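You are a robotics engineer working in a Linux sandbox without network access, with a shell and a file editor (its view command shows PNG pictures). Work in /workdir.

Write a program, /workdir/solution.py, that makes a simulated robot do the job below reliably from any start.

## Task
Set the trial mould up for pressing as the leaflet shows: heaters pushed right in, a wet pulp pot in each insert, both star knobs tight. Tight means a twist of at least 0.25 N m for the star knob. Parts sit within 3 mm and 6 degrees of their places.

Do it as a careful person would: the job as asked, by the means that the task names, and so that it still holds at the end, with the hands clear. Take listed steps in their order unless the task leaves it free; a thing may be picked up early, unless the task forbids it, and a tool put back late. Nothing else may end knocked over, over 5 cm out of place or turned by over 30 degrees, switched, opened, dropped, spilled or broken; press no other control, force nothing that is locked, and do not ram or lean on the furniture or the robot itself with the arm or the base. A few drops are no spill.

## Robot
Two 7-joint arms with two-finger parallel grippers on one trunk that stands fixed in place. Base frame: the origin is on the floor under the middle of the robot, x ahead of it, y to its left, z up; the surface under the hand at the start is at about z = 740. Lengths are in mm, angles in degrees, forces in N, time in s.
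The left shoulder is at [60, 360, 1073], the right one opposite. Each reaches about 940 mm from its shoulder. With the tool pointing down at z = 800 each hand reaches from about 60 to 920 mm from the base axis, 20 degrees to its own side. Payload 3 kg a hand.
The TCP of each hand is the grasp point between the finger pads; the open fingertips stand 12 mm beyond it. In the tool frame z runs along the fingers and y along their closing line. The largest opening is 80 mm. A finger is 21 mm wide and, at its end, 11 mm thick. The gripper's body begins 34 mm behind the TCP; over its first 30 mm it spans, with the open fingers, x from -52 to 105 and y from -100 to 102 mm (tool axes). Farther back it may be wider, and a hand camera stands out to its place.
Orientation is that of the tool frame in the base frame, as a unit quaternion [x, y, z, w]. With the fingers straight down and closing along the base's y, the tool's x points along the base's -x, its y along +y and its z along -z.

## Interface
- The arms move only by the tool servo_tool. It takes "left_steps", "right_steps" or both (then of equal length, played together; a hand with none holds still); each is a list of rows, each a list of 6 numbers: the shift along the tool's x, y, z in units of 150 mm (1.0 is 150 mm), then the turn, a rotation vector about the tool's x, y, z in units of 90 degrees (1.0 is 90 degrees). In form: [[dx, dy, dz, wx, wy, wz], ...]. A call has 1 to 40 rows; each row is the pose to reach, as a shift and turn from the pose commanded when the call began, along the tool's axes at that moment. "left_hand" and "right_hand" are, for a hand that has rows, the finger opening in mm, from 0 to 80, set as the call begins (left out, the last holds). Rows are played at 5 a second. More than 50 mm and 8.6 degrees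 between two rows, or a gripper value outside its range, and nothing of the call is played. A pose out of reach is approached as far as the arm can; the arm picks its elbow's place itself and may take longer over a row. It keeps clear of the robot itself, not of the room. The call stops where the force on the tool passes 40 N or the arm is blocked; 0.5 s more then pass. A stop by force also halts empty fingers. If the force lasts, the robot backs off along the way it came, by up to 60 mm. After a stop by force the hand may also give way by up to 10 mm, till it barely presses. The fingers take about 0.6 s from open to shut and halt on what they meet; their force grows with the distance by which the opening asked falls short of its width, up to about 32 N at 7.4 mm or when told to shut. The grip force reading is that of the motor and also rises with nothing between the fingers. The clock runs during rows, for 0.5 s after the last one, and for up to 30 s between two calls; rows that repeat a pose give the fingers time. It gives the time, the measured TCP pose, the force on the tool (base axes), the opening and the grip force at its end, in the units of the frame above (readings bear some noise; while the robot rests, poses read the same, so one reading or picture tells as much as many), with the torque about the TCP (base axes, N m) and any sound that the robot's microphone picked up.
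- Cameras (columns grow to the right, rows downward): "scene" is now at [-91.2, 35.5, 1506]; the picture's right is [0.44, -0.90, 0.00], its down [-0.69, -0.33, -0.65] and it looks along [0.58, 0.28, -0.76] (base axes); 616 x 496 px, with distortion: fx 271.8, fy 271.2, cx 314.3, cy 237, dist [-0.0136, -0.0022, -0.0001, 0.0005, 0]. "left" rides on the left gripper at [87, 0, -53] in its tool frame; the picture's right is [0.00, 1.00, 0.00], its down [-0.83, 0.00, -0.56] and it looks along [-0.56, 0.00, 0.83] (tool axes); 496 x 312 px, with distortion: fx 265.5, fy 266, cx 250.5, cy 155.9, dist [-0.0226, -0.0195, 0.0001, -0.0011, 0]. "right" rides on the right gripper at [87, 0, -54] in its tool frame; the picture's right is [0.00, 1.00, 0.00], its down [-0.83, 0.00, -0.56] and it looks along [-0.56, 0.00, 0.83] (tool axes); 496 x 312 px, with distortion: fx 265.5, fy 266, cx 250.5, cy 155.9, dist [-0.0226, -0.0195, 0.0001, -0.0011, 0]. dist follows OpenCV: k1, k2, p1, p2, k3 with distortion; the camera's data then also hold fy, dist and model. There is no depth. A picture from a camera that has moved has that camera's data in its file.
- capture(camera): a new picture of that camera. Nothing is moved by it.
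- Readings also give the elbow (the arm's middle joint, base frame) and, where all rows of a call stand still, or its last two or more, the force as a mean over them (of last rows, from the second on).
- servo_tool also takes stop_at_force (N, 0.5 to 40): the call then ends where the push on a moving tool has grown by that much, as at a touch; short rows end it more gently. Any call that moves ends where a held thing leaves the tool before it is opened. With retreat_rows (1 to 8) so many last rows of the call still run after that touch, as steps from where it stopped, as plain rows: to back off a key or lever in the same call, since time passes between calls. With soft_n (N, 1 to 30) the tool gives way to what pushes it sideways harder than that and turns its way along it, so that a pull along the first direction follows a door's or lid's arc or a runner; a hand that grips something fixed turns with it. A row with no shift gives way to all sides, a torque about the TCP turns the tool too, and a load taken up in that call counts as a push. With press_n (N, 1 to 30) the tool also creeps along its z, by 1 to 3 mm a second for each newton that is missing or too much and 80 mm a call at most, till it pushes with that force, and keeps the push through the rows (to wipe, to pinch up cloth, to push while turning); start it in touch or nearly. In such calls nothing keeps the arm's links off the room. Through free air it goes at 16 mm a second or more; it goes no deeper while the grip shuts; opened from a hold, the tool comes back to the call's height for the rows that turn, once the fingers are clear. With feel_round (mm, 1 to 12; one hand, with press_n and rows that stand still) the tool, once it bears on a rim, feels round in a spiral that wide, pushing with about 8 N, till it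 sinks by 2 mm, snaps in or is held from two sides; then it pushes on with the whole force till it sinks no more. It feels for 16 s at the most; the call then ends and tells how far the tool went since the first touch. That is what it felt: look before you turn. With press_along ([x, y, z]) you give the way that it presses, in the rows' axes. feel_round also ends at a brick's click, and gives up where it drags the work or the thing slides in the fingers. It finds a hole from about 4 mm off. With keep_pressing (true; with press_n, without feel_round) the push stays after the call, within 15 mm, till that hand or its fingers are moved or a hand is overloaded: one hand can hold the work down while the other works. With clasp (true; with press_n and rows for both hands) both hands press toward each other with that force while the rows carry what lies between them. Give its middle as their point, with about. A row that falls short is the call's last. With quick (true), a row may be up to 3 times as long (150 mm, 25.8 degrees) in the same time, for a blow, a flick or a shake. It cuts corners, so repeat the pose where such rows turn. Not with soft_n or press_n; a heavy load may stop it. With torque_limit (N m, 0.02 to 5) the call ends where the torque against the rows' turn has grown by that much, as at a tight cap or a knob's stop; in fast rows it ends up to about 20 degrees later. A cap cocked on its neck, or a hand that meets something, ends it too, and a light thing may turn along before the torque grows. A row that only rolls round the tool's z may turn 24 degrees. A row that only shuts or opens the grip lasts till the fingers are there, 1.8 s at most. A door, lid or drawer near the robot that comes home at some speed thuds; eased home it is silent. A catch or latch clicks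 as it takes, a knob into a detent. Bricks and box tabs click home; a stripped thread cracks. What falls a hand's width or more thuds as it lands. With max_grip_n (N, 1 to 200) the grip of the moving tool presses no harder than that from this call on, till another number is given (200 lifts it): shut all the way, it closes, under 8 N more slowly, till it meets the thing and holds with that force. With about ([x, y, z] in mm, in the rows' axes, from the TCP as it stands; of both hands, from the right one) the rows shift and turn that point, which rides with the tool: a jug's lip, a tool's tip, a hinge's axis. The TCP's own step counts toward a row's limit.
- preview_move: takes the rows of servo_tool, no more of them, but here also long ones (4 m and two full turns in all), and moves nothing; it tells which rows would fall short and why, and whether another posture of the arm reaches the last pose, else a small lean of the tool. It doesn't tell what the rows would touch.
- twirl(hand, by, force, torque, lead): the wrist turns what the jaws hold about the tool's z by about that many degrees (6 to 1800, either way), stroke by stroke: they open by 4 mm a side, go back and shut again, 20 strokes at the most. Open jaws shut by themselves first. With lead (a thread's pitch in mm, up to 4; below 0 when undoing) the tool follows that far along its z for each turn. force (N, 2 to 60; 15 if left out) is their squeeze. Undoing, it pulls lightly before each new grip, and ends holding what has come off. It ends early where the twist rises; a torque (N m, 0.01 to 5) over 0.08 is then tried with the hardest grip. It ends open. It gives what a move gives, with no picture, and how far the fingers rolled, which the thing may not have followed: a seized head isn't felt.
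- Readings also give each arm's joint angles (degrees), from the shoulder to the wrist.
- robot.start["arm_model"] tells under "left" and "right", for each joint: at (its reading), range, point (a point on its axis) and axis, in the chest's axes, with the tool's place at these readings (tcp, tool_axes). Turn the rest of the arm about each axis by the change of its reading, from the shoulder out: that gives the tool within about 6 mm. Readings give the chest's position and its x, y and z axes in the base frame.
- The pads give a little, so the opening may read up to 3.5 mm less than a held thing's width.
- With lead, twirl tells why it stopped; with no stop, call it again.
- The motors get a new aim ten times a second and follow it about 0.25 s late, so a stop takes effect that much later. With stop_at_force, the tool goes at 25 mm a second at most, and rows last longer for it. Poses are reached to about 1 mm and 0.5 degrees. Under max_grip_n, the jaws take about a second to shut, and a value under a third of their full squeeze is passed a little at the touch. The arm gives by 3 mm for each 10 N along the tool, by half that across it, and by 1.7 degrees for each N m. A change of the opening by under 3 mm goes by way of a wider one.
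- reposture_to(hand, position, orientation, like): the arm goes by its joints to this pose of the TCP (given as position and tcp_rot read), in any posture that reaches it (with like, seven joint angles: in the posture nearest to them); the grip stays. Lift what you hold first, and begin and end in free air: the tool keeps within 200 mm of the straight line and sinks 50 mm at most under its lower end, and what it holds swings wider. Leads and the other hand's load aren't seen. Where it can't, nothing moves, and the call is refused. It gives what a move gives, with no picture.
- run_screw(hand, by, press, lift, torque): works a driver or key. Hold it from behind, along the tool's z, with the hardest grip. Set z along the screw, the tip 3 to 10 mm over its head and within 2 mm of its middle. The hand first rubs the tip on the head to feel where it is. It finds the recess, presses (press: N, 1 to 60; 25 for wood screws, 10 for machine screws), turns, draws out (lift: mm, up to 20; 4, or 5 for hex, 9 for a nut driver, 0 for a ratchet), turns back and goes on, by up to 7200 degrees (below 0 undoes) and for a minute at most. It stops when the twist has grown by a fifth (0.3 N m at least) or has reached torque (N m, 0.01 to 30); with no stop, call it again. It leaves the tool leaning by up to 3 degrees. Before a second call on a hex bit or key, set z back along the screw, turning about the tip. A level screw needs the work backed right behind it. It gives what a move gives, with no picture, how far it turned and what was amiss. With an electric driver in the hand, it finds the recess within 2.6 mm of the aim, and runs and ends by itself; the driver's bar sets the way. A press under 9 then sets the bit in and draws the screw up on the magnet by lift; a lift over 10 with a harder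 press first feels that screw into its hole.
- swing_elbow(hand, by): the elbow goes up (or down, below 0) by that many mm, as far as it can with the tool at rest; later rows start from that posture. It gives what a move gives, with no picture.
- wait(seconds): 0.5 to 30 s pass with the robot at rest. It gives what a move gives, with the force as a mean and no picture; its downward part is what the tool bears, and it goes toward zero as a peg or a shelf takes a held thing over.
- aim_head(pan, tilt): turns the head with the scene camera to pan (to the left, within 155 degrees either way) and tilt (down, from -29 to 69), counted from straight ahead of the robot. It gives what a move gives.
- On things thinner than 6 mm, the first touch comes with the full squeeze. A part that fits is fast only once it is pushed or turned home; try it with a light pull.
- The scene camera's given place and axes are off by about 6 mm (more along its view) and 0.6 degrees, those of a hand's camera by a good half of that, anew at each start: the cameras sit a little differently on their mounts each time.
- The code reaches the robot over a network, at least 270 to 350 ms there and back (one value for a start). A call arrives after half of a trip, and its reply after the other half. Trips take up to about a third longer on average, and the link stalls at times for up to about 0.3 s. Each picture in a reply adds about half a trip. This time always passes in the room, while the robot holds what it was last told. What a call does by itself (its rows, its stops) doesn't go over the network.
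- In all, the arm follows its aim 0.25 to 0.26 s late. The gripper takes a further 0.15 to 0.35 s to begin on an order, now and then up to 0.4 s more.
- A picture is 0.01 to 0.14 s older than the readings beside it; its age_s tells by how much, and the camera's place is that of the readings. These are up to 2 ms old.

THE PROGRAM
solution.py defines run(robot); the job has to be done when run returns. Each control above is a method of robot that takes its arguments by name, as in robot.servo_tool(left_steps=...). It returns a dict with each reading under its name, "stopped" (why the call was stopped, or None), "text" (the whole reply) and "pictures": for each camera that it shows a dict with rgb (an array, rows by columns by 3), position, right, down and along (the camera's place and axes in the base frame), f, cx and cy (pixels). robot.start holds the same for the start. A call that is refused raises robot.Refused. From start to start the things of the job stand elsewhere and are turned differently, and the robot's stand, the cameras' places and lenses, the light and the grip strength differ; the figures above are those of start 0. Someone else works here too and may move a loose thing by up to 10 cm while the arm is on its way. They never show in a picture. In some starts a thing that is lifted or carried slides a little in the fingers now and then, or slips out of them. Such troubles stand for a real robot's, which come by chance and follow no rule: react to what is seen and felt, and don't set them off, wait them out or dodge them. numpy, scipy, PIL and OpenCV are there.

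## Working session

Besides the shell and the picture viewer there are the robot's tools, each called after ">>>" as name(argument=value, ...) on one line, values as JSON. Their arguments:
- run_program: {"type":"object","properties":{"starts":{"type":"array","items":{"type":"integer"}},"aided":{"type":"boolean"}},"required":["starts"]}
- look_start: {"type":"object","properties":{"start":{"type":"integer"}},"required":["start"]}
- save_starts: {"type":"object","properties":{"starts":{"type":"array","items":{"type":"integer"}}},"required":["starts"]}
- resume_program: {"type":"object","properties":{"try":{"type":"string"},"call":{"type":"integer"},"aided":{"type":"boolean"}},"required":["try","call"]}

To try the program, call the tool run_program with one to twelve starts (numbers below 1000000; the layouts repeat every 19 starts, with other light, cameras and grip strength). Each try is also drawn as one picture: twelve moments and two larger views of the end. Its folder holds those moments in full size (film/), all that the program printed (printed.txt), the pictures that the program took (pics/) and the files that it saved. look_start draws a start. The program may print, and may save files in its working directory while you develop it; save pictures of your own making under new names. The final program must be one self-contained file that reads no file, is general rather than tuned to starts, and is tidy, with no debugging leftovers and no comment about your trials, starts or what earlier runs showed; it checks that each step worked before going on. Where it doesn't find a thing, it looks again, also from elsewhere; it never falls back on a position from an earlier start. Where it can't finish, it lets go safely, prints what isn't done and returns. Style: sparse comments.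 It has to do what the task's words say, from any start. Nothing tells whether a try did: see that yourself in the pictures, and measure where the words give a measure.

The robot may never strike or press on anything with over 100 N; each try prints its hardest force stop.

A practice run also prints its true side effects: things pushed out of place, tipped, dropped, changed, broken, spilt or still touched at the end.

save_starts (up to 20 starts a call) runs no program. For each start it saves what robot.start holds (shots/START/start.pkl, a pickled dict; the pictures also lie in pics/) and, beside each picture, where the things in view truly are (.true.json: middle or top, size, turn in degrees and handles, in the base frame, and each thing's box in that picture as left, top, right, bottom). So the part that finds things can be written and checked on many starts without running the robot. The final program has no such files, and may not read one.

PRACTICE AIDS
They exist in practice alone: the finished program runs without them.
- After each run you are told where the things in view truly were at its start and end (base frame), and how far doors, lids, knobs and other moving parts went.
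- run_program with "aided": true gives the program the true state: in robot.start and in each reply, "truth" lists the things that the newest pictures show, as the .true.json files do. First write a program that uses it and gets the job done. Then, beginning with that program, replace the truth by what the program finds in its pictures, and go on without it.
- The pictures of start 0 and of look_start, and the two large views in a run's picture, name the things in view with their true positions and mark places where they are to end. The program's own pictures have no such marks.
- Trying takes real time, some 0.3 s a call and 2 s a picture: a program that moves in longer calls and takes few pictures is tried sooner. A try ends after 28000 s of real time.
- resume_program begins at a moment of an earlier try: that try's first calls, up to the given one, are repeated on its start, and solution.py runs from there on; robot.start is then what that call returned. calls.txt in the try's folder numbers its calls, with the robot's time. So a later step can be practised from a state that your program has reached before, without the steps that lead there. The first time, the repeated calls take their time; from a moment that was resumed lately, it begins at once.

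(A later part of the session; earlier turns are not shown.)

```bash
cd /workdir; cat src/e_bench.py src/f_arm.py
```

```text
# ---------------------------------------------------------------- the bench

CLUTTER_HEIGHT = 30.0


def hand_boxes(opening, load=None, shut=False):
    """The hand and its load, as boxes (low corner, high corner) in the tool's frame."""
    boxes = [((-33, -102, -300), (33, 102, -34)), ((-52, -80, -300), (62, 80, -38)),
             ((62, -62, -300), (85, 62, -38)), ((85, -42, -300), (108, 42, -38)), ((-62, -75, -300), (62, 75, -100))]
    for side, (outer, front) in product((-1, 1), ((14.5, 12), (21, -4), (27, -13))):
        low, high = sorted((side * opening / 2 * (not shut), side * (opening / 2 + outer)))
        boxes.append(((-10.5, low, -40), (10.5, high, front)))
    if load is not None:
        boxes.append((load.min(0), load.max(0)))
    return np.array(boxes, float)


def box_corners(boxes):
    return np.stack([boxes[:, ends, range(3)] for ends in product((0, 1), repeat=3)], 1)


def lowest(pose, boxes):
    return pose[2] + (box_corners(boxes) @ tool_axes(*pose[3:])[2]).min()


def clearance(cloud, pose, boxes):
    near = cloud[np.linalg.norm(cloud[:, :2] - pose[:2], axis=1) < 300]
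    local = ((near - pose[:3]) @ tool_axes(*pose[3:]))[:, None]
    gaps = np.maximum(np.maximum(boxes[:, 0] - local, local - boxes[:, 1]), 0)
    return float(np.sqrt((gaps ** 2).sum(-1).min(initial=1e4)))


def passing_height(cloud, pose, boxes):
    """The lowest TCP height at which the hand passes well over everything."""
    near = cloud[np.linalg.norm(cloud[:, :2] - pose[:2], axis=1) < 300]
    local = ((near - at_height(pose, 0)) @ turn(pose[3] * EZ))[:, None]
    solids = box_corners(boxes) @ tool_axes(0, *pose[4:]).T
    low, high = solids.min(1), solids.max(1)
    under = ((local[..., :2] > low[:, :2] - 16) & (local[..., :2] < high[:, :2] + 16)).all(-1)
    return max(TABLE + 70, ((local[..., 2] - low[:, 2] + 12) * under).max(initial=0))


class Bench:
    """What is known of the table: the base, loose parts, the leaflet, clutter and free room."""

    def __init__(self):
        self.grid = Grid(vec(640, 200, TABLE), (440, 760), 4)
        self.base, self.parts, self.leaflet = None, [], None
        self.free = np.zeros(self.grid.points.shape[:2], bool)
        self.clutter = self.wall = np.empty((0, 3))

    def loose(self, kind):
        return [part for part in self.parts if part.kind is kind]

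    def left_to_fit(self, kind):
        return kind.count - sum(fitted is kind for fitted, _ in self.base.fitted)

    def beside_base(self, view):
        mask = view.clear.copy()
        for solid in [self.base.block(), *self.base.solids(1)]:
            view.paint(mask, solid)
        return mask

    def detect(self, view, kind, lying=False):
        """Loose parts of a kind in one picture."""
        if not self.left_to_fit(kind):
            return []
        found = find_heaters(view) if kind is HEATER else (find_lying if lying else find_round)(view, kind)
        mask = self.beside_base(view)
        return [part for part in found if view.sees((part.middle + kind.height / 2 * EZ)[None], mask)[0]
                and not self.in_bore(part) and self.before_leaflet(part.place)]

    def in_bore(self, part):
        x, y, _ = self.base.local(part.place + 70 * part.axis)
        return part.kind is HEATER and abs(x) < 54 and abs(y) < 132

    def before_leaflet(self, point):
        if self.leaflet is None:
            return True
        depth, side, _ = (point - self.leaflet[0]) @ turn(self.leaflet[1] * EZ)
        return depth < 0 or abs(side) > 210

    def locate_base(self, views):
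        if self.base and self.base.refit(views, (5, 3, 1.5)):
            return True
        for place, yaw in find_base(views, () if self.base and self.left_to_fit(INSERT) < INSERT.count else POCKETS):
            base = Base(place, yaw)
            if self.base:
                base.fitted, base.seats = self.base.fitted, self.base.seats
            if base.refit(views, (5, 3, 1.5)):
                self.base = base
                return True
        return False

    def gather(self, views, kind, near=None):
        """A kind's parts in the pictures; fallen ones are sought where too few stand, or none at a given place."""
        apart = max(1.6 * kind.radius, 24)
        found = distinct([part for view in views for part in self.detect(view, kind)], apart)
        enough = (len(found) >= self.left_to_fit(kind) if near is None
                  else any(norm(part.middle - near) < apart for part in found))
        if kind in ROUND and not enough:
            fallen = distinct([part for view in views for part in self.detect(view, kind, lying=True)], apart)
            found += [part for part in fallen if all(norm(part.middle - other.middle) > apart for other in found)]
        return found[:self.left_to_fit(kind)]

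    def rebuild(self, views):
        """Takes everything in afresh from pictures of the whole table."""
        points = self.grid.points
        seen = np.array([view.sees(points) for view in views])
        tones = np.array([view.sample(view.tone, view.project(points)) for view in views])
        self.free = (seen & coloured(tones, "table")).any(0)
        self.find_leaflet((seen & coloured(tones, "pale")).any(0) & ~self.free)
        self.parts = [part for kind in (HEATER, *ROUND) for part in self.gather(views, kind)]
        if self.left_to_fit(PLATE):
            plate = find_plate(views, [self.base.block(3)])
            self.parts += [plate] * bool(plate)
        busy = np.zeros_like(self.free)
        for view in views:
            mask = view.clear.copy()
            for solid in [self.base.block(5), *self.base.solids(5), *(p.solid(5) for p in self.parts + self.base.parts())]:
                view.paint(mask, solid)
            busy |= view.sees(points, mask)
        labels, _ = ndimage.label(ndimage.binary_opening(self.free, iterations=2))
        largest = labels == np.bincount(labels[labels > 0]).argmax()
        table = np.zeros(largest.shape, np.uint8)
        cv2.fillConvexPoly(table, cv2.convexHull(cv2.findNonZero(largest.astype(np.uint8))), 1)
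        self.free &= table > 0
        busy = ndimage.binary_opening(busy & ~self.free & ndimage.binary_erosion(table, iterations=3))
        self.clutter = points[busy] + CLUTTER_HEIGHT * EZ

    def find_leaflet(self, white):
        """The leaflet stands like a tent: a long white foot with free table before and beside it."""
        sheet = Grid(vec(35, 0, 0), (25, 200), 25).points.reshape(-1, 3)
        front = segment((-8, -210, 0), (-8, 210, 0), 16)[0]
        sides = np.array([(x, y, 0) for x in (10, 30) for y in (-220, 220)], float)
        best = 1.3
        for yaw in range(-44, 45, 2):
            back = turn(yaw * EZ).T
            score = sum(weight * self.grid.total(field.astype(np.float32), offsets @ back) / len(offsets)
                        for weight, field, offsets in ((1, white, sheet), (1, self.free, front), (0.3, self.free, sides)))
            cell = np.unravel_index(score.argmax(), score.shape)
            if score[cell] > best:
                best, self.leaflet = score[cell], (self.grid.points[cell], yaw)
        DBG.log("leaflet", self.leaflet, best)  #DBG
        if self.leaflet:
            face = [(z / 2.75 - 3, y, z) for z in range(0, 271, 10) for y in range(-216, 217, 12)]
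            rear = [(193 - x, y, z) for x, y, z in face[::2]]
            self.wall = self.leaflet[0] + np.array(face + rear) @ turn(self.leaflet[1] * EZ).T

    def update(self, view, sought):
        """Takes in the loose parts of one picture; returns those of the sought part's kind."""
        mask, shown = self.beside_base(view), {}
        for kind in (HEATER, *ROUND):
            shown[kind] = self.gather([view], kind, sought.middle) if kind is sought.kind else self.detect(view, kind)
        if sought.kind is PLATE:
            plate = refine_plate([view], sought)
            plate = plate if plate.score > 0.6 else find_plate([view], [self.base.block(3)])
            shown[PLATE] = [plate] * bool(plate)
        for kind, found in shown.items():
            others = [p for p in self.loose(kind) if all(norm((p.middle - f.middle)[:2]) > 22 for f in found)]
            others.sort(key=lambda part: view.sees(part.top(), mask).mean())
            self.parts = [p for p in self.parts if p.kind is not kind] + (found + others)[:self.left_to_fit(kind)]
        return [part for part in shown[sought.kind] if part in self.parts]

    def cloud(self, without=None, clutter=True):
        """Points on top of everything that the hand could meet."""
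        return np.vstack([self.base.top(), self.wall, self.clutter[:len(self.clutter) * clutter],
                          *(part.top() for part in self.parts if part is not without)])

    def route(self, start, end, boxes, step):
        """Poses from above `start` to above `end`, low but over everything."""
        cloud, options = self.cloud(), []
        for gap in (None, 40, 110, 170) if self.leaflet else (None,):
            stops = [start, end]
            if gap:
                back = heading(self.leaflet[1])
                stops[1:1] = [shifted(pose, -back * max(0, (pose[:3] - self.leaflet[0]) @ back + gap)) for pose in stops]
            stops = np.array(stops)
            steps = np.diff(stops, axis=0)
            marks = np.r_[0, np.cumsum(np.maximum(np.linalg.norm(steps[:, :2], axis=1),
                                                  step / 7 * np.linalg.norm(steps[:, 3:], axis=1)) + 1e-3)]
            way = np.linspace(0, marks[-1], int(marks[-1] / step) + 2)
            poses = np.column_stack([np.interp(way, marks, column) for column in stops.T])
            need = np.array([passing_height(cloud, pose, boxes) for pose in poses])
            need[[0, -1]] = np.maximum(need[[0, -1]], stops[[0, -1], 2])
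            z = (need - 0.9 * np.abs(way[:, None] - way)).max(1)
            poses[:, 2] = np.minimum(np.maximum.accumulate(z), np.maximum.accumulate(z[::-1])[::-1])
            options.append((poses[:, 2].max() + 0.1 * marks[-1], len(options), poses))
            if poses[:, 2].max() < max(start[2], end[2], 905) + 1:
                break
        return min(options)[2]

    def is_free(self, points):
        cells = np.rint((points - self.grid.points[0, 0])[:, :2] / self.grid.step).astype(int)
        return self.free[tuple(np.clip(cells, 0, np.array(self.free.shape) - 1).T)].all()

    def free_spots(self, radius, near):
        """Places on open table away from the base and its heater lanes, the nearest first."""
        points = self.grid.points[::4, ::4]
        room = ndimage.distance_transform_edt(self.free)[::4, ::4] * self.grid.step
        x, y, _ = np.moveaxis(np.abs(self.base.local(points) + 55 * EX), -1, 0)
        spots = points[(room > radius + 26) & ((x > 150 + radius) | (y > 170 + radius))]
        for part in self.parts:
            gaps = np.linalg.norm(spots[:, None, :2] - part.top()[:, :2], axis=2).min(1, initial=np.inf)
            spots = spots[gaps > radius + 36]
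        return spots[np.argsort(np.linalg.norm(spots - near, axis=1))]


# ---------------------------------------------------------------- arms

class Setback(Exception):
    """A step went wrong in a way that a fresh look and another try may mend."""


@dataclass(eq=False)
class Grasp:
    """A way to hold a part: the tool's pose, and the lean and roll at which the part then is as in its seat."""
    part: Part
    pose: np.ndarray
    level: float
    bank: float = 0.0

    @property
    def by_edge(self):
        return abs(self.bank) > 45

    @property
    def width(self):
        return 13.0 if self.by_edge else 2 * self.part.kind.radius

    @property
    def opening(self):
        return 34.0 if self.by_edge else self.part.kind.opening

    @property
    def offset(self):
        """The part's place in the tool's frame; the fingers centre it."""
        return (self.part.place - self.pose[:3]) @ tool_axes(*self.pose[3:]) * (1, self.bank != 0, 1)

    @property
    def solid(self):
        return (self.part.solid() - self.pose[:3]) @ tool_axes(*self.pose[3:])

    @property
    def approach(self):
        return shifted(self.pose, -(70 if self.part.kind is PLATE else 48) * tool_axes(*self.pose[3:])[:, 2])

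    @property
    def upright_lean(self):
        """The lean at which the part can be left on the table as it is in its seat, or None."""
        lean = float(np.clip(self.level, -56, 28))
        return lean if abs(lean - self.level) < (3 if self.part.kind is SENSOR else 13) else None

    def resembles(self, pose):
        change = self.pose - pose
        return norm(change[:3]) < 12 and abs(wrap(change[3], 180)) < 25 and norm(change[4:]) < 6

    def placing(self, place, *angles):
        """The tool's pose that puts the part's place there."""
        return np.r_[place - tool_axes(*angles) @ self.offset, angles]

    def carried(self, pose):
        """The part with the tool at a pose."""
        twist = self.part.yaw - self.pose[3] if self.part.kind not in ROUND else 0.0
        tilt = vec(self.level - pose[4], pose[5] - self.bank) * np.cos(np.radians(twist))
        return Part(self.part.kind, pose[:3] + tool_axes(*pose[3:]) @ self.offset, pose[3] + twist, *tilt)


class Arm:
    """One arm, with the pose last commanded; its yaw isn't wrapped."""

    def __init__(self, robot, name):
        self.robot, self.name = robot, name
        self.side = 1 if name == "left" else -1
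        self.shoulder = vec(60, 360 * self.side, 1073)
        self.reply = robot.start
        self.mount, self.tint = NOMINAL_MOUNT, np.zeros(3)
        self.load = None
        self.adopt_reading()

    def reading(self, key):
        return self.reply[f"{self.name}_{key}"]

    @property
    def measured(self):
        return vec(*self.reading("position")), Rotation.from_quat(self.reading("tcp_rot")).as_matrix()

    @property
    def position(self):
        return self.pose[:3]

    @property
    def axes(self):
        return tool_axes(*self.pose[3:])

    @property
    def width(self):
        return self.reading("gripper_width")

    def adopt_reading(self):
        position, axes = self.measured
        self.pose = np.r_[position, tool_angles(axes)]
        wrist = bearing(position - self.shoulder) + self.side * self.reading("joint angles")[6]
        self.pose[3] = wrist + wrap(self.pose[3] - wrist)
        self.anchored = False

    def spare_reach(self, point, *angles):
        fingers = tool_axes(*angles)[:, 2] if angles else -EZ
        flange = point - 210 * fingers - self.shoulder
        outward = flange - (flange @ fingers) * fingers
        return 700 - norm(flange - 88 * outward / norm(outward))

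    def middle_yaw(self, point):
        """The yaw in the middle of the wrist's roll."""
        return bearing(point[:3] - self.shoulder) - 45 * self.side

    def unwound(self, pose):
        middle = self.middle_yaw(pose)
        return np.r_[pose[:3], middle + wrap(pose[3] - middle), pose[4:]]

    def strain(self, pose):
        """A cost that grows toward the limits of the arm's reach and its wrist's roll."""
        spare, roll = self.spare_reach(pose[:3], *pose[3:]), abs(pose[3] - self.middle_yaw(pose)) + norm(pose[4:]) / 2
        if not 0 < spare < 545 or roll > 154:
            return np.inf
        return max(0, 40 - spare, spare - 490) / 4 + max(0, roll - 120) / 4

    def rows(self, poses):
        back = self.axes.T
        return [[*(back @ (pose[:3] - self.position) / 150), *(rotvec(back @ tool_axes(*pose[3:])) / 90)] for pose in poses]

    def took(self, reply, pose):
        """Notes a move's reply; returns why the move didn't end at its pose, or None."""
        self.reply, self.pose = reply, np.array(pose)
        DBG.move(self)  #DBG
        position, axes = self.measured
        short = norm(position - self.position) > 9 or norm(rotvec(axes @ self.axes.T)) > 5
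        if reply["stopped"] or short or "out of reach" in reply["text"]:
            self.adopt_reading()
        self.check_load()
        return reply["stopped"] or ("it fell short" if short else None)

    def play(self, poses, opening=None, **options):
        """Plays poses as rows and returns why they were stopped, or None."""
        if opening is not None and abs(opening - self.width) > 2:
            options[f"{self.name}_hand"] = float(opening)
        while len(poses):
            # A row's turn counts from the call's first pose, so a call stays under half a turn.
            count = next((i for i, pose in enumerate(poses) if i == 40 or norm((pose - self.pose)[3:]) > 165), len(poses))
            batch, poses = poses[:count], poses[count:]
            reply = self.robot.servo_tool(**{f"{self.name}_steps": self.rows(batch)}, **options)
            stopped = self.took(reply, batch[-1])
            options.pop(f"{self.name}_hand", None)
            if "press_n" in options or "soft_n" in options:
                self.adopt_reading()
            if stopped:
                return stopped
        return None

    def check_load(self):
        if self.load and (self.width < self.load.width - 9 or "left the tool" in self.reply["text"]):
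            kind, self.load = self.load.part.kind, None
            raise Setback(f"the {kind.name} slipped from the fingers")

    def move(self, poses, opening=None):
        stopped = self.play(poses, opening)
        if stopped:
            raise Setback(f"the {self.name} arm stopped: {stopped}")

    def line(self, goal, step=45.0, eased=True, start=None):
        """Poses along a straight line to a pose or a point."""
        start = self.pose if start is None else start
        way = np.r_[goal, start[len(goal):]] - start
        count = max(1, int(np.ceil(max(norm(way[:3]) / step, norm(way[3:]) / 7.2) * (1.5 if eased else 1))))
        share = np.arange(1, count + 1)[:, None] / count
        return list(start + way * (share * share * (3 - 2 * share) if eased else share))

    def glide(self, goal, step=20.0):
        self.move(self.line(goal, step))

    def rise(self, z):
        if z > self.pose[2]:
            self.glide(at_height(self.pose, z), 30)

    def touch(self, goal, force, slow=0.0):
        """Goes toward a point, the last `slow` mm of the way slowly; True if the hand met something."""
        start, way = self.pose, goal[:3] - self.position
        brake = shifted(start, way * max(0, 1 - slow / norm(way)))
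        rows = self.line(brake, 4.5, False) * (slow < norm(way)) + self.line(goal[:3], 1.6, False, brake) * (slow > 0)
        stopped = self.play(rows, stop_at_force=force)
        if stopped and "as was asked" in stopped:
            self.pose = shifted(start, way * ((self.position - start[:3]) @ way) / (way @ way))
        return bool(stopped)

    def set_fingers(self, opening, **options):
        self.play([self.pose] * 3, opening, **options)

    def grip(self, grasp):
        """Shuts the fingers on a part; False, with them open again, if it isn't between them."""
        self.play([self.pose] * 4, 0, max_grip_n=8 if grasp.part.kind is POT else 200)
        if -7 < self.width - grasp.width < 3:
            self.load = replace(grasp, pose=np.r_[self.best_position(), self.pose[3:]])
            return True
        self.set_fingers(grasp.opening)
        return False

    def release(self):
        kind, self.load = self.load.part.kind, None
        self.set_fingers(min(kind.opening, 66))

    def anchor(self):
        """Makes the commanded pose exactly known again; high up, also brings a drifted elbow back."""
        joints, outward = vec(*self.reading("joint angles")), bearing(self.position - self.shoulder)
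        if self.pose[2] > 885 and abs(joints[2]) > 20:
            upright = vec(-self.side * outward, joints[1] * np.cos(np.radians(joints[2])), 0, joints[3], 0, joints[5],
                          self.side * (self.pose[3] - outward))
            joints += (upright - joints) * min(1, 40 / abs(joints[2]))
        elif self.anchored:
            return
        try:
            reply = self.robot.reposture_to(hand=self.name, position=self.position.tolist(), like=joints.tolist(),
                                            orientation=Rotation.from_matrix(self.axes).as_quat().tolist())
        except self.robot.Refused:
            return
        self.anchored = True
        self.took(reply, self.pose)

    def best_position(self):
        """Both the reading and the aim tell where the tool is."""
        error = self.measured[0] - self.position
        return self.position + error * (0.7 if self.anchored and norm(error) < 4 else 1.0)

    def look(self):
        picture = self.robot.capture(camera=self.name)
        DBG.picture(self, picture)  #DBG
        axes = turn((0.7 if self.anchored else 1.0) * rotvec(self.measured[1] @ self.axes.T)) @ self.axes
        view = View(picture["pictures"][self.name], self.best_position(), axes, self.width, self.mount)
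        view.set_tint(self.tint)
        return view
```

```bash
cd /workdir; cat src/g_job.py
```

```text
# ---------------------------------------------------------------- handling

# The right camera's x, y, z, the lean and the opening; the left one goes 600 mm beside it.
SURVEY = ((350, -250, 1070, -34, 80), (470, -250, 1070, -24, 20), (580, -250, 1100, -14, 80),
          (580, 50, 1100, -14, 20), (470, 50, 1070, -24, 80), (350, 50, 1070, -34, 20))
SURVEY_SHIFTS = vec(0, 0, 0), vec(-20, 90, 0), vec(-10, -90, 0)
PARKED = {"left": vec(392, 650, 980, 0, 0, 0), "right": vec(400, -500, 980, 0, 0, 0)}
PAD = np.array([((-9, 0, PAD_BACK), (9, 0, PAD_TIP))])
DETOUR = 60.0


def grasps(part):
    """Ways to take a part, each with a cost of its own."""
    kind = part.kind
    if kind is PLATE and part.tipped:
        ways = [(90 - 90 * sign, 0, -57 * sign, along) for sign in (1, -1) for along in (0, -30, 30)]
    elif kind is PLATE:
        ways = product((0, 180), (0,), (0, -18, 18), (0, -15, 15, -30, 30))
    elif kind is HEATER:
        ways = product((0, 180), (0, 12, 24), (0, -12, 12, -22, 22), (0,))
    elif part.tipped:
        ways = [(90 - 90 * sign, lean + sign * part.pitch, 0, kind.height - 6) for sign in (1, -1) for lean in (-50, 0, 24)]
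    else:
        ways = product(range(0, 360, 10), (0, 12, 24), (0,), (kind.grip,))
    for twist, level, roll, along in ways:
        axes, target = part.axes @ tool_axes(twist, level, roll), part.place + along * part.axis
        if kind is PLATE:
            target += part.axes @ (vec(0, 25.3, -1.8) if part.tipped else (kind.grip + abs(roll) / 4) * EZ)
        pose = np.r_[target - kind.grip * axes[:, 2] * (kind is HEATER), tool_angles(axes)]
        pose[2] += max(0, TABLE + 1.5 - lowest(pose, hand_boxes(kind.opening)))
        if lowest(pose, PAD) < target[2] - 2:
            grasp = Grasp(part, pose, level, roll * (kind is PLATE))
            cost = DETOUR * (grasp.upright_lean is None and abs(level) > 45) if part.tipped else level
            yield cost + (abs(along) if kind is PLATE else 1.5 * abs(roll)), grasp


class Handler:
    """Looks over the bench, and takes parts up and puts them down."""

    def __init__(self, robot):
        self.robot, self.bench = robot, Bench()
        self.arms = Arm(robot, "left"), Arm(robot, "right")
        self.calibrated, self.surveys, self.failed_grasps = False, 0, []

    @property
    def base(self):
        return self.bench.base

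    def travel(self, arm, pose, opening=None):
        """Up, across over everything, and down to a pose."""
        arm.anchor()
        pose = arm.unwound(pose)
        boxes = hand_boxes(max(arm.width, opening or 0), arm.load and arm.load.solid, shut=True)
        route = self.bench.route(arm.pose, pose, boxes, 18 if arm.load else 26)
        arm.move(arm.line(route[0], 25) + list(route[1:]) + arm.line(pose, 28, start=route[-1]), opening)

    def park(self, arm):
        if norm(arm.pose - PARKED[arm.name]) > 20:
            self.travel(arm, PARKED[arm.name])

    def engage(self, arm):
        for other in self.arms:
            if other is not arm:
                self.park(other)
        return arm

    def handier_arm(self, point):
        return self.engage(min(self.arms, key=lambda arm: abs(arm.spare_reach(point) - 300)))

    def survey(self):
        """Takes in the whole table, each time from other places."""
        for arm in self.arms:
            arm.anchor()
            if self.base:
                self.park(arm)
        views, shift = {arm: [] for arm in self.arms}, SURVEY_SHIFTS[self.surveys % len(SURVEY_SHIFTS)]
        self.surveys += 1
        for x, y, z, lean, opening in SURVEY:
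            right = np.r_[vec(x, y, z) + shift - tool_axes(0, lean) @ NOMINAL_MOUNT[0], 0, lean, 0]
            goals = shifted(right, 600 * EY), right
            paths = [arm.line(goal) for arm, goal in zip(self.arms, goals)]
            count = max(4, *map(len, paths)) + 2
            rows = {f"{arm.name}_steps": arm.rows((path + path[-1:] * count)[:count]) for arm, path in zip(self.arms, paths)}
            reply = self.robot.servo_tool(left_hand=opening, right_hand=opening, **rows)
            for arm, goal in zip(self.arms, goals):
                arm.took(reply, goal)
                views[arm].append(arm.look())
        if not self.calibrated:
            self.calibrate(views)
        views = sum(views.values(), [])
        if not self.bench.locate_base(views):
            raise Setback("the mould's base isn't seen")
        self.bench.rebuild(views)
        DBG.bench(self.bench)  #DBG

    def calibrate(self, views):
        mounts = {arm: calibrate(views[arm]) for arm in self.arms}
        if not all(mounts.values()):
            raise Setback("the fingers aren't seen clearly")
        for arm, mount in mounts.items():
            for view in views[arm]:
                view.place(mount)
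            arm.mount, arm.tint = mount, table_tint(views[arm])
            for view in views[arm]:
                view.set_tint(arm.tint)
        self.calibrated = True

    def work_yaw(self, arm, kind):
        return self.base.yaw - 90 * arm.side * (kind is not HEATER)

    def seating(self, arm, grasp):
        """The tool's pose with the part in its next seat, or None if this hold allows none."""
        kind = grasp.part.kind
        place, yaw = self.base.point(*self.base.next_seat(kind)), self.work_yaw(arm, kind)
        if grasp.level == grasp.bank == 0 and not (kind is HEATER and abs(wrap(grasp.part.yaw - grasp.pose[3])) > 90):
            pose = arm.unwound(grasp.placing(place, yaw, 0, 0))
            return pose if arm.strain(pose) < 8 else None
        if kind is not SENSOR or abs(grasp.level) > 70:
            return None
        cloud, boxes = self.bench.cloud(grasp.part), hand_boxes(kind.opening)
        poses = [arm.unwound(grasp.placing(place, yaw + twist, grasp.level, 0)) for twist in range(0, 360, 15)]
        rooms = [(min(clearance(cloud, shifted(pose, 10 * EZ), boxes), 14) - arm.strain(pose), pose)
                 for pose in poses if arm.strain(pose) < 4]
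        room, pose = max(rooms, key=lambda option: option[0], default=(0, None))
        return pose if room > 9 else None

    def best_grasp(self, parts, settled=False):
        """Cost, arm and grasp of the best way to take one of the parts; a settled hand would rather stay."""
        options = []
        for part in parts:
            kind = part.kind
            cloud = self.bench.cloud(part, clutter=kind in ROUND)
            for cost, grasp in grasps(part):
                room = clearance(cloud, grasp.pose, hand_boxes(grasp.opening))
                cost += 30 * max(0, 7 - room) + 3 * max(0, 14 - room) + 40 * sum(map(grasp.resembles, self.failed_grasps))
                for arm in self.arms:
                    held = replace(grasp, pose=arm.unwound(grasp.pose))
                    change = held.approach - arm.pose
                    effort = (max(arm.strain(held.pose), arm.strain(held.approach)) + norm(change[:3]) / 150
                              + abs(held.pose[3] - self.work_yaw(arm, kind)) / 30 + settled * min(norm(change), 25))
                    if effort < np.inf:
                        options.append((cost + effort, arm, held))
        options.sort(key=lambda option: option[0])
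        for cost, arm, grasp in options:
            if cost > options[0][0] + DETOUR:
                break
            if self.seating(arm, grasp) is not None:
                return cost, arm, grasp
        return (options[0][0] + DETOUR, *options[0][1:]) if options else (np.inf, None, None)

    def sight(self, arm, part):
        """The part as a look from close by shows it, or one from higher up."""
        for lift in (0, 110):
            arm.rise(arm.pose[2] + lift)
            view = arm.look()
            shown = self.bench.update(view, part)
            if shown:
                break
        else:
            raise Setback(f"the {part.kind.name} isn't where it was")
        seen = min(shown, key=lambda other: norm(other.middle - part.middle))
        if part.kind in ROUND and not seen.tipped:
            seen.place = refine_round([view], seen).place
        DBG.log("sight", part.kind.name, seen.place, seen.place - part.place, round(seen.score, 2), np.array([seen.yaw, seen.pitch, seen.roll]))  #DBG
        seen.pitch, seen.roll = (angle * (abs(angle) > 1.5) for angle in (seen.pitch, seen.roll))
        return seen

    def pick(self, parts):
        """Takes up one of the parts; returns the arm that holds it."""
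        settled = False
        for _ in range(12):
            cost, arm, grasp = self.best_grasp(parts, settled)
            if not grasp:
                raise Setback(f"the {parts[0].kind.name} is out of reach")
            DBG.log("grasp", arm.name, grasp.part.kind.name, grasp.pose, grasp.level, round(cost))  #DBG
            change = grasp.approach - arm.pose
            if not settled or norm(change[:3]) > 12 or norm(change[3:]) > 8:
                self.travel(self.engage(arm), grasp.approach, grasp.opening)
                parts, settled = [self.sight(arm, grasp.part)], True
                continue
            arm.move(arm.line(grasp.approach + 0.2 * (grasp.pose - grasp.approach), 10), grasp.opening)
            arm.touch(grasp.pose, 6)
            if norm(arm.position - grasp.pose[:3]) < 6.5 and arm.grip(grasp):
                self.bench.parts.remove(grasp.part)
                arm.look()  #DBG
                return arm
            DBG.setback("grasp failed")  #DBG
            self.failed_grasps.append(grasp.pose)
            arm.glide(grasp.approach)
            settled = False
        raise Setback(f"the {parts[0].kind.name} can't be taken up")

    def resting_place(self, arm):
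        """A pose for putting the held part on free table, from where it is best taken up again."""
        grasp, options = arm.load, []
        tilt = grasp.pose[4] if grasp.upright_lean is None else grasp.upright_lean, np.clip(grasp.bank, -42, 42)
        cloud, boxes = self.bench.cloud(), hand_boxes(grasp.part.kind.opening, grasp.solid)
        near = at_height(0.7 * self.base.centre + 0.3 * arm.position, TABLE)
        for spot, twist in product(self.bench.free_spots(grasp.part.kind.radius, near)[::5], (0, 45, -45, 90, -90, 135, -135, 180)):
            part = grasp.carried(np.r_[spot, arm.pose[3] + twist, tilt]).on_table()
            pose = arm.unwound(grasp.placing(part.place, arm.pose[3] + twist, *tilt))
            if arm.strain(pose) < 3 and self.bench.is_free(part.top()) and clearance(cloud, pose, boxes) > 12:
                part = part if part.tipped else replace(part, pitch=0.0, roll=0.0).on_table()
                options.append((self.best_grasp([part])[0], len(options), pose, part))
                if options[-1][0] < 20 + DETOUR * part.tipped * (part.kind is not SENSOR) or len(options) == 60:
                    break
        if not options:
            raise Setback("there is no free room on the table")
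        return min(options)[2:]

    def set_down(self, arm):
        pose, part = self.resting_place(arm)
        DBG.log("set down", part.kind.name, pose, part.place, part.yaw, part.pitch)  #DBG
        self.travel(arm, shifted(pose, 18 * EZ))
        arm.touch(shifted(pose, -6 * EZ), 3, slow=12)
        arm.release()
        self.bench.parts.append(part)
        arm.glide(arm.position - 36 * arm.axes[:, 2] + 12 * EZ)
        return part

    def fetch(self, parts):
        """Takes up a part in a hold that allows seating it, by way of the table if need be."""
        for _ in range(4):
            arm = self.pick(parts)
            if self.seating(arm, arm.load) is not None:
                return arm
            parts = [self.set_down(arm)]
        raise Setback(f"the {parts[0].kind.name} can't be brought to its seat")


# ---------------------------------------------------------------- the job

LANE_START = -142.0
LEAD_IN = {SENSOR: 20, INSERT: 21, POT: 35, SLEEVE: 64, PLATE: 36, KNOB: 18}
TOLERANCE = 3.0


class Job(Handler):
    def view_base(self, arm, kind, y):
        spot = (-75, y / 2, 895) if kind is HEATER else (0, y + 35 * arm.side, 915)
        self.travel(arm, np.r_[self.base.point(*spot), self.work_yaw(arm, kind), 0, 0], 80)
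        return arm.look()

    def inspect(self, arm, kind, seat):
        """Looks at the base afresh and tells how far a part is from its seat."""
        view = self.view_base(arm, kind, seat[1])
        self.base.fitted.append((kind, seat))
        found, part = self.bench.locate_base([view]), self.base.parts()[-1]
        self.base.fitted.pop()
        if not found:
            raise Setback("the mould's base isn't seen")
        return misplacement(view, part)

    def present(self, kind, parts=None):
        """Fetches a part and looks at the base from over its seat; returns the arm and its pose with the part home."""
        parts = parts or self.bench.loose(kind)
        if not parts:
            raise Setback(f"no {kind.name} is seen")
        arm = self.fetch(parts)
        self.travel(arm, np.r_[at_height(self.seating(arm, arm.load), 900), self.work_yaw(arm, kind), 0, 0])
        if kind is not PLATE:
            view = arm.look()
            view.paint(view.clear, arm.load.carried(arm.pose).solid(3))
            self.base.refit([view])
        home = self.seating(arm, arm.load)
        if home is None:
            raise Setback(f"the {kind.name} can't be brought to its seat")
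        if kind is not HEATER:
            if arm.load.level:
                self.travel(arm, shifted(home, 70 * EZ))
            arm.glide(shifted(home, LEAD_IN[kind] * EZ))
        return arm, home

    def clear_lane(self, y):
        """Moves parts out of the way to a bore, all but one heater, which it returns."""
        boxes = hand_boxes(HEATER.opening, corners((-82, -9, -6), (13, 9, 13)))
        lane = [np.r_[self.base.point(x, y, 767), self.base.yaw, 0, 0] for x in np.linspace(LANE_START, -110, 4)]
        for _ in range(6):
            blocking = [part for part in self.bench.parts if min(clearance(part.top(), pose, boxes) for pose in lane) < 10]
            others = [part for part in blocking if part.kind is not HEATER]
            if not others and len(blocking) < 2:
                return blocking
            self.set_down(self.pick((others or blocking)[:1]))
        raise Setback("the way to the heater bores isn't clear")

    def sweep_lane(self, y):
        """Eases a holder that juts into the way to a bore aside, with the shut fingertips."""
        x, across, _ = (self.base.local(self.bench.clutter) - y * EY).T
        jutting = across[(x > LANE_START - 14) & (x < -88) & (abs(across) < 25)]
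        DBG.log("jutting", len(jutting))  #DBG
        if len(jutting) < 6:
            return False
        side = np.sign(jutting.mean())
        edge = max((side * jutting).min(), -6)
        arm = self.handier_arm(self.base.point(LANE_START, y, TABLE))
        for x in np.linspace(-100, LANE_START, 3):
            start, end = (self.base.point(x, y + side * offset, TABLE + 15) for offset in (edge - 24, 18))
            self.travel(arm, np.r_[start + 30 * EZ, self.base.yaw, 0, 0], 0)
            if not arm.touch(start, 4):
                arm.touch(end, 12)
                arm.glide(start)
        self.survey()
        return True

    def fit_heater(self, seat):
        x, y, _ = seat
        in_lane = self.clear_lane(y)
        if self.sweep_lane(y):
            in_lane = self.clear_lane(y)
        arm, home = self.present(HEATER, in_lane)

        def at(head, dy=0.0, dz=0.0):
            return shifted(home, turn(self.base.yaw * EZ) @ vec(head - x, dy, dz))

        def depth():
            return x + (arm.position - home[:3]) @ heading(self.base.yaw)

        self.travel(arm, at(LANE_START, dz=35))
        if arm.touch(at(LANE_START), 5):
            raise Setback("the heater met something before the base")
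        for dy, dz in ((0, 0), (0, 3), (0, -3), (3, 0), (-3, 0), (0, 6), (3, 4), (-3, 4), (3, -3), (-3, -3), (0, 9), (0, -6)):
            if dy or dz:
                arm.glide(at(LANE_START + 3, dy, dz), 5)
            if not arm.touch(at(-120, dy, dz), 5, slow=16) or depth() > -126:
                break
            arm.glide(arm.position - 6 * heading(self.base.yaw), 6)
        else:
            raise Setback("the heater doesn't find its bore")
        arm.touch(at(-76), 14)
        if depth() < -100:
            arm.touch(at(LANE_START), 20)
            raise Setback("the heater sticks in its bore")
        arm.release()
        arm.glide(self.behind_heater(seat, x - depth()), 15)
        arm.set_fingers(0)
        self.push_heater(arm, seat)
        return arm

    def behind_heater(self, seat, out):
        return np.r_[self.base.point(*seat + vec(-32 - out, 0, 9)), self.base.yaw, 0, 0]

    def push_heater(self, arm, seat, out=None):
        """Pushes a heater home with the shut fingertips, going behind it first if told how far it is out."""
        if out is not None:
            self.travel(arm, shifted(self.behind_heater(seat, out), 35 * EZ), 0)
            if arm.touch(self.behind_heater(seat, out), 5):
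                raise Setback("the fingers met something behind the heater")
        arm.touch(self.behind_heater(seat, -17), 18, slow=14)
        arm.glide(arm.position - 14 * heading(self.base.yaw), 10)
        arm.rise(815)

    def fit_upright(self, kind):
        arm, home = self.present(kind)
        if kind is POT:
            if not arm.touch(shifted(home, -2 * EZ), 3, slow=18) or arm.pose[2] > home[2] + 14:
                raise Setback("the pot doesn't go into its insert")
        else:
            force = 12 if kind is PLATE else 8
            arm.touch(shifted(home, -7 * EZ), force, slow=11)
            for search in ({}, {"feel_round": 5}, {"feel_round": 8}):
                if arm.pose[2] > home[2] + 3.5:
                    arm.play([arm.pose] * 4, press_n=10, press_along=(-EZ @ arm.axes).tolist(), **search)
                    arm.touch(at_height(arm.pose, min(home[2], arm.pose[2]) - 7), force, slow=11)
            if arm.pose[2] > home[2] + 4.5:
                raise Setback(f"the {kind.name} doesn't go home")
        arm.release()
        arm.rise(890)
        return arm

    def fit_knob(self):
        arm, home = self.present(KNOB)
        if not arm.touch(home, 4, slow=16):
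            raise Setback("the star knob doesn't meet its post")
        arm.load = None
        self.tighten(arm)
        return arm

    def tighten(self, arm, seat=None):
        """Screws down the knob that is in the fingers, or the one that is on a given post."""
        if seat is not None:
            home = np.r_[self.base.point(*seat) + KNOB.grip * EZ, self.work_yaw(arm, KNOB), 0, 0]
            self.travel(arm, shifted(home, 40 * EZ), KNOB.opening)
            arm.touch(shifted(home, 3 * EZ), 4)
        tight = False
        for _ in range(7):
            reply = self.robot.twirl(hand=arm.name, by=900, force=15, torque=0.4, lead=1.25)
            arm.took(reply, arm.pose)
            arm.adopt_reading()
            tight = "rose to the torque" in (reply["stopped"] or "")
            if tight:
                break
        arm.rise(900)
        if not tight:
            raise Setback("the star knob doesn't get tight")

    def mend(self, kind, seat):
        """Finishes a part that is already on its way into its seat; returns the arm used, or None."""
        arm = self.handier_arm(self.base.point(*seat))
        off = self.inspect(arm, kind, seat)
        if kind is KNOB and off < 10:
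            self.tighten(arm, seat)
        elif kind is HEATER and off < np.inf:
            self.push_heater(arm, seat, off)
        elif off > TOLERANCE:
            return None
        return arm

    def free_hands(self):
        for arm in self.arms:
            if self.base and arm.pose[2] < 890:
                arm.rise(arm.pose[2] + 50)
            if arm.load:
                self.set_down(arm)

    def advance(self, kind, again):
        """Fits the next part of a kind and sees that it sits right."""
        if again or not self.base:
            self.free_hands()
            self.survey()
        if kind is HEATER and not again:
            self.base.put_off_lanes_near([heater.place for heater in self.bench.loose(HEATER)])
        seat = self.base.next_seat(kind)
        DBG.log("STEP", len(self.base.fitted), kind.name, seat)  #DBG
        arm = self.mend(kind, seat) if again else None
        if not arm:
            arm = self.fit_heater(seat) if kind is HEATER else self.fit_knob() if kind is KNOB else self.fit_upright(kind)
        if self.inspect(arm, kind, seat) > TOLERANCE:
            raise Setback(f"the {kind.name} isn't seen in its seat")
        self.base.fitted.append((kind, seat))

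    def review(self, again):
        """Sees that the heaters and the sensor are still home."""
        if again:
            self.free_hands()
        arm = self.handier_arm(self.base.point(0, 0, BASE_TOP))
        view = self.view_base(arm, HEATER, (0, -60, 60)[again % 3])
        self.base.refit([view])
        for (kind, seat), part in zip(self.base.fitted, self.base.parts()):
            off = misplacement(view, part) if kind in (HEATER, SENSOR) else 0
            if off > TOLERANCE:
                if kind is HEATER and off < np.inf:
                    self.push_heater(arm, seat, off)
                raise Setback(f"a {kind.name} isn't seen in its seat any more")

    def leave(self, again):
        if again < 3:
            self.free_hands()
        for arm in self.arms if self.base else ():
            self.park(arm)

    def persist(self, step, *arguments):
        """Tries a step several times; returns what still went wrong, or None."""
        for again in range(6):
            try:
                return step(*arguments, again)
            except (Setback, self.robot.Refused) as setback:
                trouble = setback
                DBG.setback(setback)  #DBG
        return trouble


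def run(robot):
    job = Job(robot)
    steps = [kind for kind in SEATS for _ in range(kind.count)]
    for done, kind in enumerate(steps):
        trouble = job.persist(job.advance, kind)
        if trouble:
            print(f"Stopped, as {trouble}. Not fitted: {', '.join(kind.name for kind in steps[done:])}.")
            break
    else:
        trouble = job.persist(job.review)
        print(f"Not sure of the result: {trouble}." if trouble else "The mould is set up for pressing.")
    trouble = job.persist(job.leave)
    if trouble:
        print(f"The hands aren't parked: {trouble}.")
```

```bash
cd /workdir; cat dev/build.py dev/dbg.py dev/ed.py dev/ex20.py dev/ld.py dev/lg.py dev/lgl.py dev/show.py dev/st.py; cat tmp/smoke.py; ls runs
```

```text
import glob,sys,re
final='final' in sys.argv
text=''.join(open(f).read() for f in sorted(glob.glob('/workdir/src/*.py')))
extra=[a for a in sys.argv[1:] if a.endswith('.py')]
if final:
    text=''.join(l for l in text.splitlines(True) if '#DBG' not in l)
else:
    text+='\n'+open('/workdir/dev/dbg.py').read()+''.join(open(e).read() for e in extra)
open('/workdir/solution.py','w').write(text.rstrip()+'\n')
compile(text,'solution.py','exec')
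import pickle, time
class _Dbg:
    def __init__(s): s.n=0; s.truth=None; s.quiet=False
    def log(s,*a):
        with open('log.txt','a') as f: print(*a,file=f)
    def move(s,a):
        r=a.reply; p,R=a.measured; s.clock=r['clock']
        extra=[l[:110] for l in r['text'].split('\n') if l and not l.startswith(('left_','right_','chest','head','clock','left joints','right joints','stops so far'))]
        import sys
        f=sys._getframe(2); names=[]
        while f and len(names)<4 and f.f_code.co_name!='run': names.append(f.f_code.co_name); f=f.f_back
        s.log(f"  M {r['clock']:.1f} {a.name[0]} {'<'.join(names)} aim",np.round(a.position,1),f"{a.pose[3]:.0f} {a.pose[4]:.0f} {a.pose[5]:.0f} d",np.round(p-a.position,1),'r',np.round(rotvec(R@a.axes.T),1),'F',a.reading('contact_force'),'T',a.reading('wrist_torque'),'w',a.width,a.reading('gripper_force'),'J',np.round(a.reading('joint angles')).astype(int).tolist(),extra or '')
    def picture(s,a,r):
        s.n+=1; s.truth=r.get('truth')
        pic=dict(r['pictures'][a.name]); pic['rgb']=cv2.imencode('.png',pic['rgb'][:,:,::-1])[1].tobytes()
        pickle.dump(dict(pic=pic,truth=s.truth,hand=a.name,aim=(a.position,a.axes,a.pose[3],a.pose[4]),anchored=a.anchored,measured=a.measured,width=a.width,mount=a.mount,tint=a.tint,load=a.load and a.load.part.kind.name,clock=a.reply['clock']),open(f'v{s.n:03d}.pkl','wb'))
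        s.log(f"  P v{s.n:03d}",*[f"{t['name'][-6:]} {t['centre']} y{t['yaw']:.0f} t{t['tilt']}" for t in (s.truth or []) if norm((vec(*t['centre'])-a.position)[:2])<45])
    def bench(s,b):
        s.log('BENCH',b.base.centre,round(b.base.yaw,1),[(p.kind.name[-6:],p.place.round().tolist(),round(p.yaw),round(p.pitch),round(p.roll)) for p in b.parts])
    def setback(s,e):
        s.log('SETBACK',e); print(f"{s.clock:.0f} SB",str(e)[:70])
DBG=_Dbg()
np.set_printoptions(precision=2,suppress=True,linewidth=200)
def sub(f,a,b):
    f='/workdir/src/'+{'a':'a_core','b':'b_view','c':'c_calib','d':'d_find','e':'e_bench','f':'f_arm','g':'g_job'}[f]+'.py'
    s=open(f).read(); assert s.count(a)==1,(f,a,s.count(a)); open(f,'w').write(s.replace(a,b))
def cut(f,a,b,new=''):
    f='/workdir/src/'+{'a':'a_core','b':'b_view','c':'c_calib','d':'d_find','e':'e_bench','f':'f_arm','g':'g_job'}[f]+'.py'
    s=open(f).read(); assert s.count(a)==1,(f,a,s.count(a)); i=s.index(a); j=s.index(b,i+len(a)) if b else len(s); open(f,'w').write(s[:i]+new+s[j:])

def tr(job,arm,name):
    r=job.robot.capture(camera=arm.name); DBG.picture(arm,r)
    return [(t['centre'],t['yaw'],t['tilt']) for t in r['truth'] if t['name']==name and norm(vec(*t['centre'])-arm.position)<110]
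def say(*a): DBG.log('SAY',*a)
def heater_test(job):
    arm,home=job.present(HEATER); x=-63
    def at(head,dy=0,dz=0,lean=0):
        p=shifted(home,turn(job.base.yaw*EZ)@vec(head-x,dy,dz)); p[4]=lean; return p
    def loc(): return job.base.local(arm.position-home[:3]+job.base.point(*job.base.next_seat(HEATER)))
    job.travel(arm,at(LANE_START,dz=35))
    for dy,dz,lean in [(0,4,0),(3,-4,0),(0,0,-4),(0,-7,0),(0,0,3),(-3,0,-3),(0,0,0)]:
        arm.glide(at(LANE_START,dy,dz,lean),10); arm.anchor()
        say('TRIAL',dy,dz,lean,tr(job,arm,'cartridge heater'))
        arm.touch(at(-120,dy,dz,lean),4,slow=16); say('touch',loc())
        ahead=(heading(job.base.yaw)@arm.axes).tolist()
        if loc()[0]<-126:
            arm.play([arm.pose]*3,press_n=8,press_along=ahead,feel_round=8); say('felt',loc(),arm.pose[3:],arm.reply['text'][:400].replace('\n','|'),tr(job,arm,'cartridge heater'))
        if loc()[0]>-128:
            if loc()[0]<-80:
                arm.play(arm.line(arm.position+(-76-loc()[0])*heading(job.base.yaw),4.5,False),soft_n=3,stop_at_force=14); say('soft',loc(),arm.pose[3:],tr(job,arm,'cartridge heater'))
        arm.play(arm.line(arm.position+(LANE_START-loc()[0])*heading(job.base.yaw),4.5,False),soft_n=3); say('out',loc(),arm.pose[3:])
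def plate_test(job):
    arm=job.pick(job.bench.loose(PLATE)); say('held',tr(job,arm,'punch plate'),arm.width)
    arm.rise(arm.pose[2]+30); say('lifted',tr(job,arm,'punch plate'),arm.width)
    pose,part=job.resting_place(arm); say('rest',pose,part.place,part.yaw)
    job.travel(arm,shifted(pose,18*EZ)); say('above',tr(job,arm,'punch plate'),arm.width)
    arm.touch(shifted(pose,-6*EZ),3,slow=12); say('down',tr(job,arm,'punch plate'),arm.width)
    arm.release(); say('open',tr(job,arm,'punch plate'),arm.reply['text'][-300:])
    job.bench.parts.append(part)
    arm.glide(arm.position - 36 * arm.axes[:, 2] + 12 * EZ); say('away',tr(job,arm,'punch plate'))
    arm=job.pick([part]); say('again',tr(job,arm,'punch plate'),arm.width)
def run(robot):
    job=Job(robot); job.survey()
    p=job.bench.loose(PLATE)
    (plate_test if p and p[0].tipped else heater_test)(job)
import pickle,sys,glob,time
def src(*n): return ''.join(open(f).read() for f in sorted(glob.glob('/workdir/src/*.py')) if not n or f.split('/')[-1][0] in n)
class _D:
    def log(s,*a):
        if VERB: print(*a)
VERB=False
DBG=_D()
def loadv(f,mount=None,tint=None):
    d=pickle.load(open(f,'rb')); pic=dict(d['pic']); pic['rgb']=cv2.imdecode(np.frombuffer(pic['rgb'],np.uint8),1)[:,:,::-1]
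    p,R=d['measured']; a,A=d['aim'][:2]; t=0.7 if d['anchored'] and norm(p-a)<4 else 1
    v=View(pic,a+t*(p-a),turn(t*rotvec(R@A.T))@A,d['width'],d['mount'] if mount is None else mount); v.d=d; v.truth=d['truth']; v.hand=d['hand']; v.raw=pic['rgb']; v.file=f
    if hasattr(v,'set_tint'): v.set_tint(d['tint'] if tint is None else tint)
    return v
def draw(v,P,s=3,col=(255,0,0),im=None):
    if im is None: im=cv2.resize(np.ascontiguousarray(v.raw),None,fx=s,fy=s,interpolation=cv2.INTER_CUBIC)
    for u in v.project(P): cv2.circle(im,tuple(np.round((np.clip(u,-99,999)+.5)*s*16-8).astype(int).tolist()),16,col,-1,cv2.LINE_AA,4)
    return im
def save(ims,cols=2,out='/workdir/tmp/m.png'):
    H=max(i.shape[0] for i in ims); W=max(i.shape[1] for i in ims); M=np.zeros(((len(ims)+cols-1)//cols*H,cols*W,3),np.uint8)
    for k,im in enumerate(ims): M[k//cols*H:k//cols*H+im.shape[0],k%cols*W:k%cols*W+im.shape[1]]=im
    cv2.imwrite(out,M[:,:,::-1])
def survey(run,n=12):
    V=[loadv(f,NOMINAL_MOUNT) for f in sorted(glob.glob(f'/workdir/runs/{run}/v*.pkl'))[:n]]
    for h in('left','right'):
        W=[v for v in V if v.hand==h]; m=calibrate(W)
        for v in W: v.place(m)
        t=table_tint(W)
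        for v in W: v.set_tint(t); v.mount=m; v.tint=t
    T=[]
    for v in V:
        for t in v.truth or []:
            if not any(t['name']==u['name'] and norm(vec(*t['centre'])-u['centre'])<6 for u in T): T.append(t)
    return V,T
def cached(run):
    import os
    f=f'/workdir/tmp/sv_{run}.pkl'
    if not os.path.exists(f): pickle.dump(survey(run),open(f,'wb'))
    return pickle.load(open(f,'rb'))
import sys,re
L=open(f'/workdir/runs/{sys.argv[1]}/log.txt').read().split('\n')
t0,t1=float(sys.argv[2]),float(sys.argv[3]); t=0; x=len(sys.argv)>4
for l in L:
    m=re.match(r'  M ([\d.]+)',l)
    if m: t=float(m[1])
    if t0<=t<=t1 and 'survey<' not in l and not re.match(r'  P v\d+$',l) and not l.startswith(('leaflet','calib')) and (x or 'anchor<' not in l and not l.startswith(('base fit','plates'))):
        l=l.replace('play<','').replace('move<','').replace('<complete','').replace("stopped in row","row").replace("the force on the tool changed by as much as was asked; the commanded pose now li","TOUCH")
        if not x: l=re.sub(r' r \[.*?\]','',l); l=re.sub(r' T \[.*?\]','',l); l=re.sub(r' J \[.*?\]','',l); l=re.sub(r'(<\w+)(<\w+)+',r'\1',l); l=re.sub(r'(\d)\.0\b',r'\1',l)
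        l=re.sub(r'\((left|right) hand\)','',l); l=re.sub(r'\s+',' ',l).replace('[ ','[').replace(' ]',']').replace(', ',' ').replace(' aim','')
        print(l[:330 if x else 170])
import sys,re
L=open(f'/workdir/runs/{sys.argv[1]}/log.txt').read().split('\n')[int(sys.argv[2])-1:int(sys.argv[3])]
x=len(sys.argv)>4
for l in L:
    if 'survey<' not in l and not re.match(r'  P v\d+$',l) and not l.startswith(('leaflet','calib')) and (x or 'anchor<' not in l and not l.startswith(('base fit','plates'))):
        l=l.replace('play<','').replace('move<','').replace('<complete','').replace("stopped in row","row").replace("the force on the tool changed by as much as was asked; the commanded pose now li","TOUCH")
        if not x: l=re.sub(r' r \[.*?\]','',l); l=re.sub(r' T \[.*?\]','',l); l=re.sub(r' J \[.*?\]','',l); l=re.sub(r'(<\w+)(<\w+)+',r'\1',l); l=re.sub(r'(\d)\.0\b',r'\1',l)
        l=re.sub(r'\((left|right) hand\)','',l); l=re.sub(r'\s+',' ',l).replace('[ ','[').replace(' ]',']').replace(', ',' ').replace(' aim','')
        print(l[:330 if x else 160])
import sys
exec(open('/workdir/dev/ld.py').read()); exec(src())
ims=[]
for a in sys.argv[3:]:
    r,n=a.split(':'); v=loadv(glob.glob(f'/workdir/runs/{r.split("_")[0]}_start{r.split("_")[1]}/v{int(n):03d}.pkl')[0])
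    s=float(sys.argv[1]); im=cv2.resize(np.ascontiguousarray(v.raw),None,fx=s,fy=s,interpolation=cv2.INTER_CUBIC)
    cv2.putText(im,a,(5,15),0,0.55,(255,255,0),1); ims.append(im)
save(ims,int(sys.argv[2]))
import sys,glob,re
for d in sorted(glob.glob(f'/workdir/runs/{sys.argv[1]}_*')):
    L=open(d+'/log.txt').read().split('\n')
    step=[l for l in L if l.startswith('STEP')][-1]
    print(d.split('/')[-1],step,[l[8:60] for l in L if l.startswith('SETBACK')])
import sys
exec(open('/workdir/dev/ld.py').read()); exec(src())
class R:
    class Refused(Exception): pass
    start={'left_position':[392,650,980],'left_tcp_rot':[0,1,0,0],'left_joint angles':[0]*7,'left_gripper_width':80,'right_position':[400,-500,980],'right_tcp_rot':[0,1,0,0],'right_joint angles':[0]*7,'right_gripper_width':80}
np.set_printoptions(precision=0,suppress=True,linewidth=200)
for run in sys.argv[1:]:
    V,T=survey(run)
    j=Job(R); t=time.time()
    j.bench.locate_base(V); j.bench.rebuild(V)
    print(run,'rebuild',round(time.time()-t,1),j.base.centre,len(j.bench.parts))
    for y in POCKETS:
        x, across, _ = (j.base.local(j.bench.clutter) - y * EY).T
        print(' jut',y,len(across[(x > LANE_START - 14) & (x < -88) & (abs(across) < 25)]),end='')
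    print()
    for p in j.bench.parts:
        t=time.time(); c,arm,g=j.best_grasp([p])
        if c>12 or p.kind is PLATE:
            print('  ',p.kind.name,p.place,round(p.yaw),round(p.pitch,1),round(p.roll,1),'cost',round(c),arm and arm.name,g and g.pose,g and g.level,round(time.time()-t,2))
        if g and c>=60 and not p.tipped:
            arm.load=g; keep=arm.pose; arm.pose=g.pose; j.bench.parts.remove(p); t=time.time()
            pose,q=j.resting_place(arm); print('      rest',pose,q.place,round(q.yaw),round(j.best_grasp([q])[0]),round(time.time()-t,1))
            j.bench.parts.insert(0,p); arm.load=None; arm.pose=keep
002_start1
003_start8
004_start8
005_start27
005_start8
006_start8
007_start8
008_start8
009_start8
010_start8
011_start27
011_start8
012_start27
013_start27
014_start27
015_start27
016_start27
017_start27
018_start27
018_start46
018_start65
018_start8
019_start19
019_start20
019_start21
019_start22
019_start23
019_start24
019_start25
019_start26
019_start28
019_start29
020_start19
020_start20
020_start21
020_start22
020_start23
020_start24
020_start25
020_start26
020_start27
020_start28
021_start19
021_start21
021_start22
021_start27
022_start19
022_start21
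022_start27
023_start29
023_start30
023_start31
023_start32
023_start33
023_start35
023_start36
023_start37
024_start20
024_start32
024_start35
025_start35
026_start35
027_start22
027_start34
028_start34
028_start35
```

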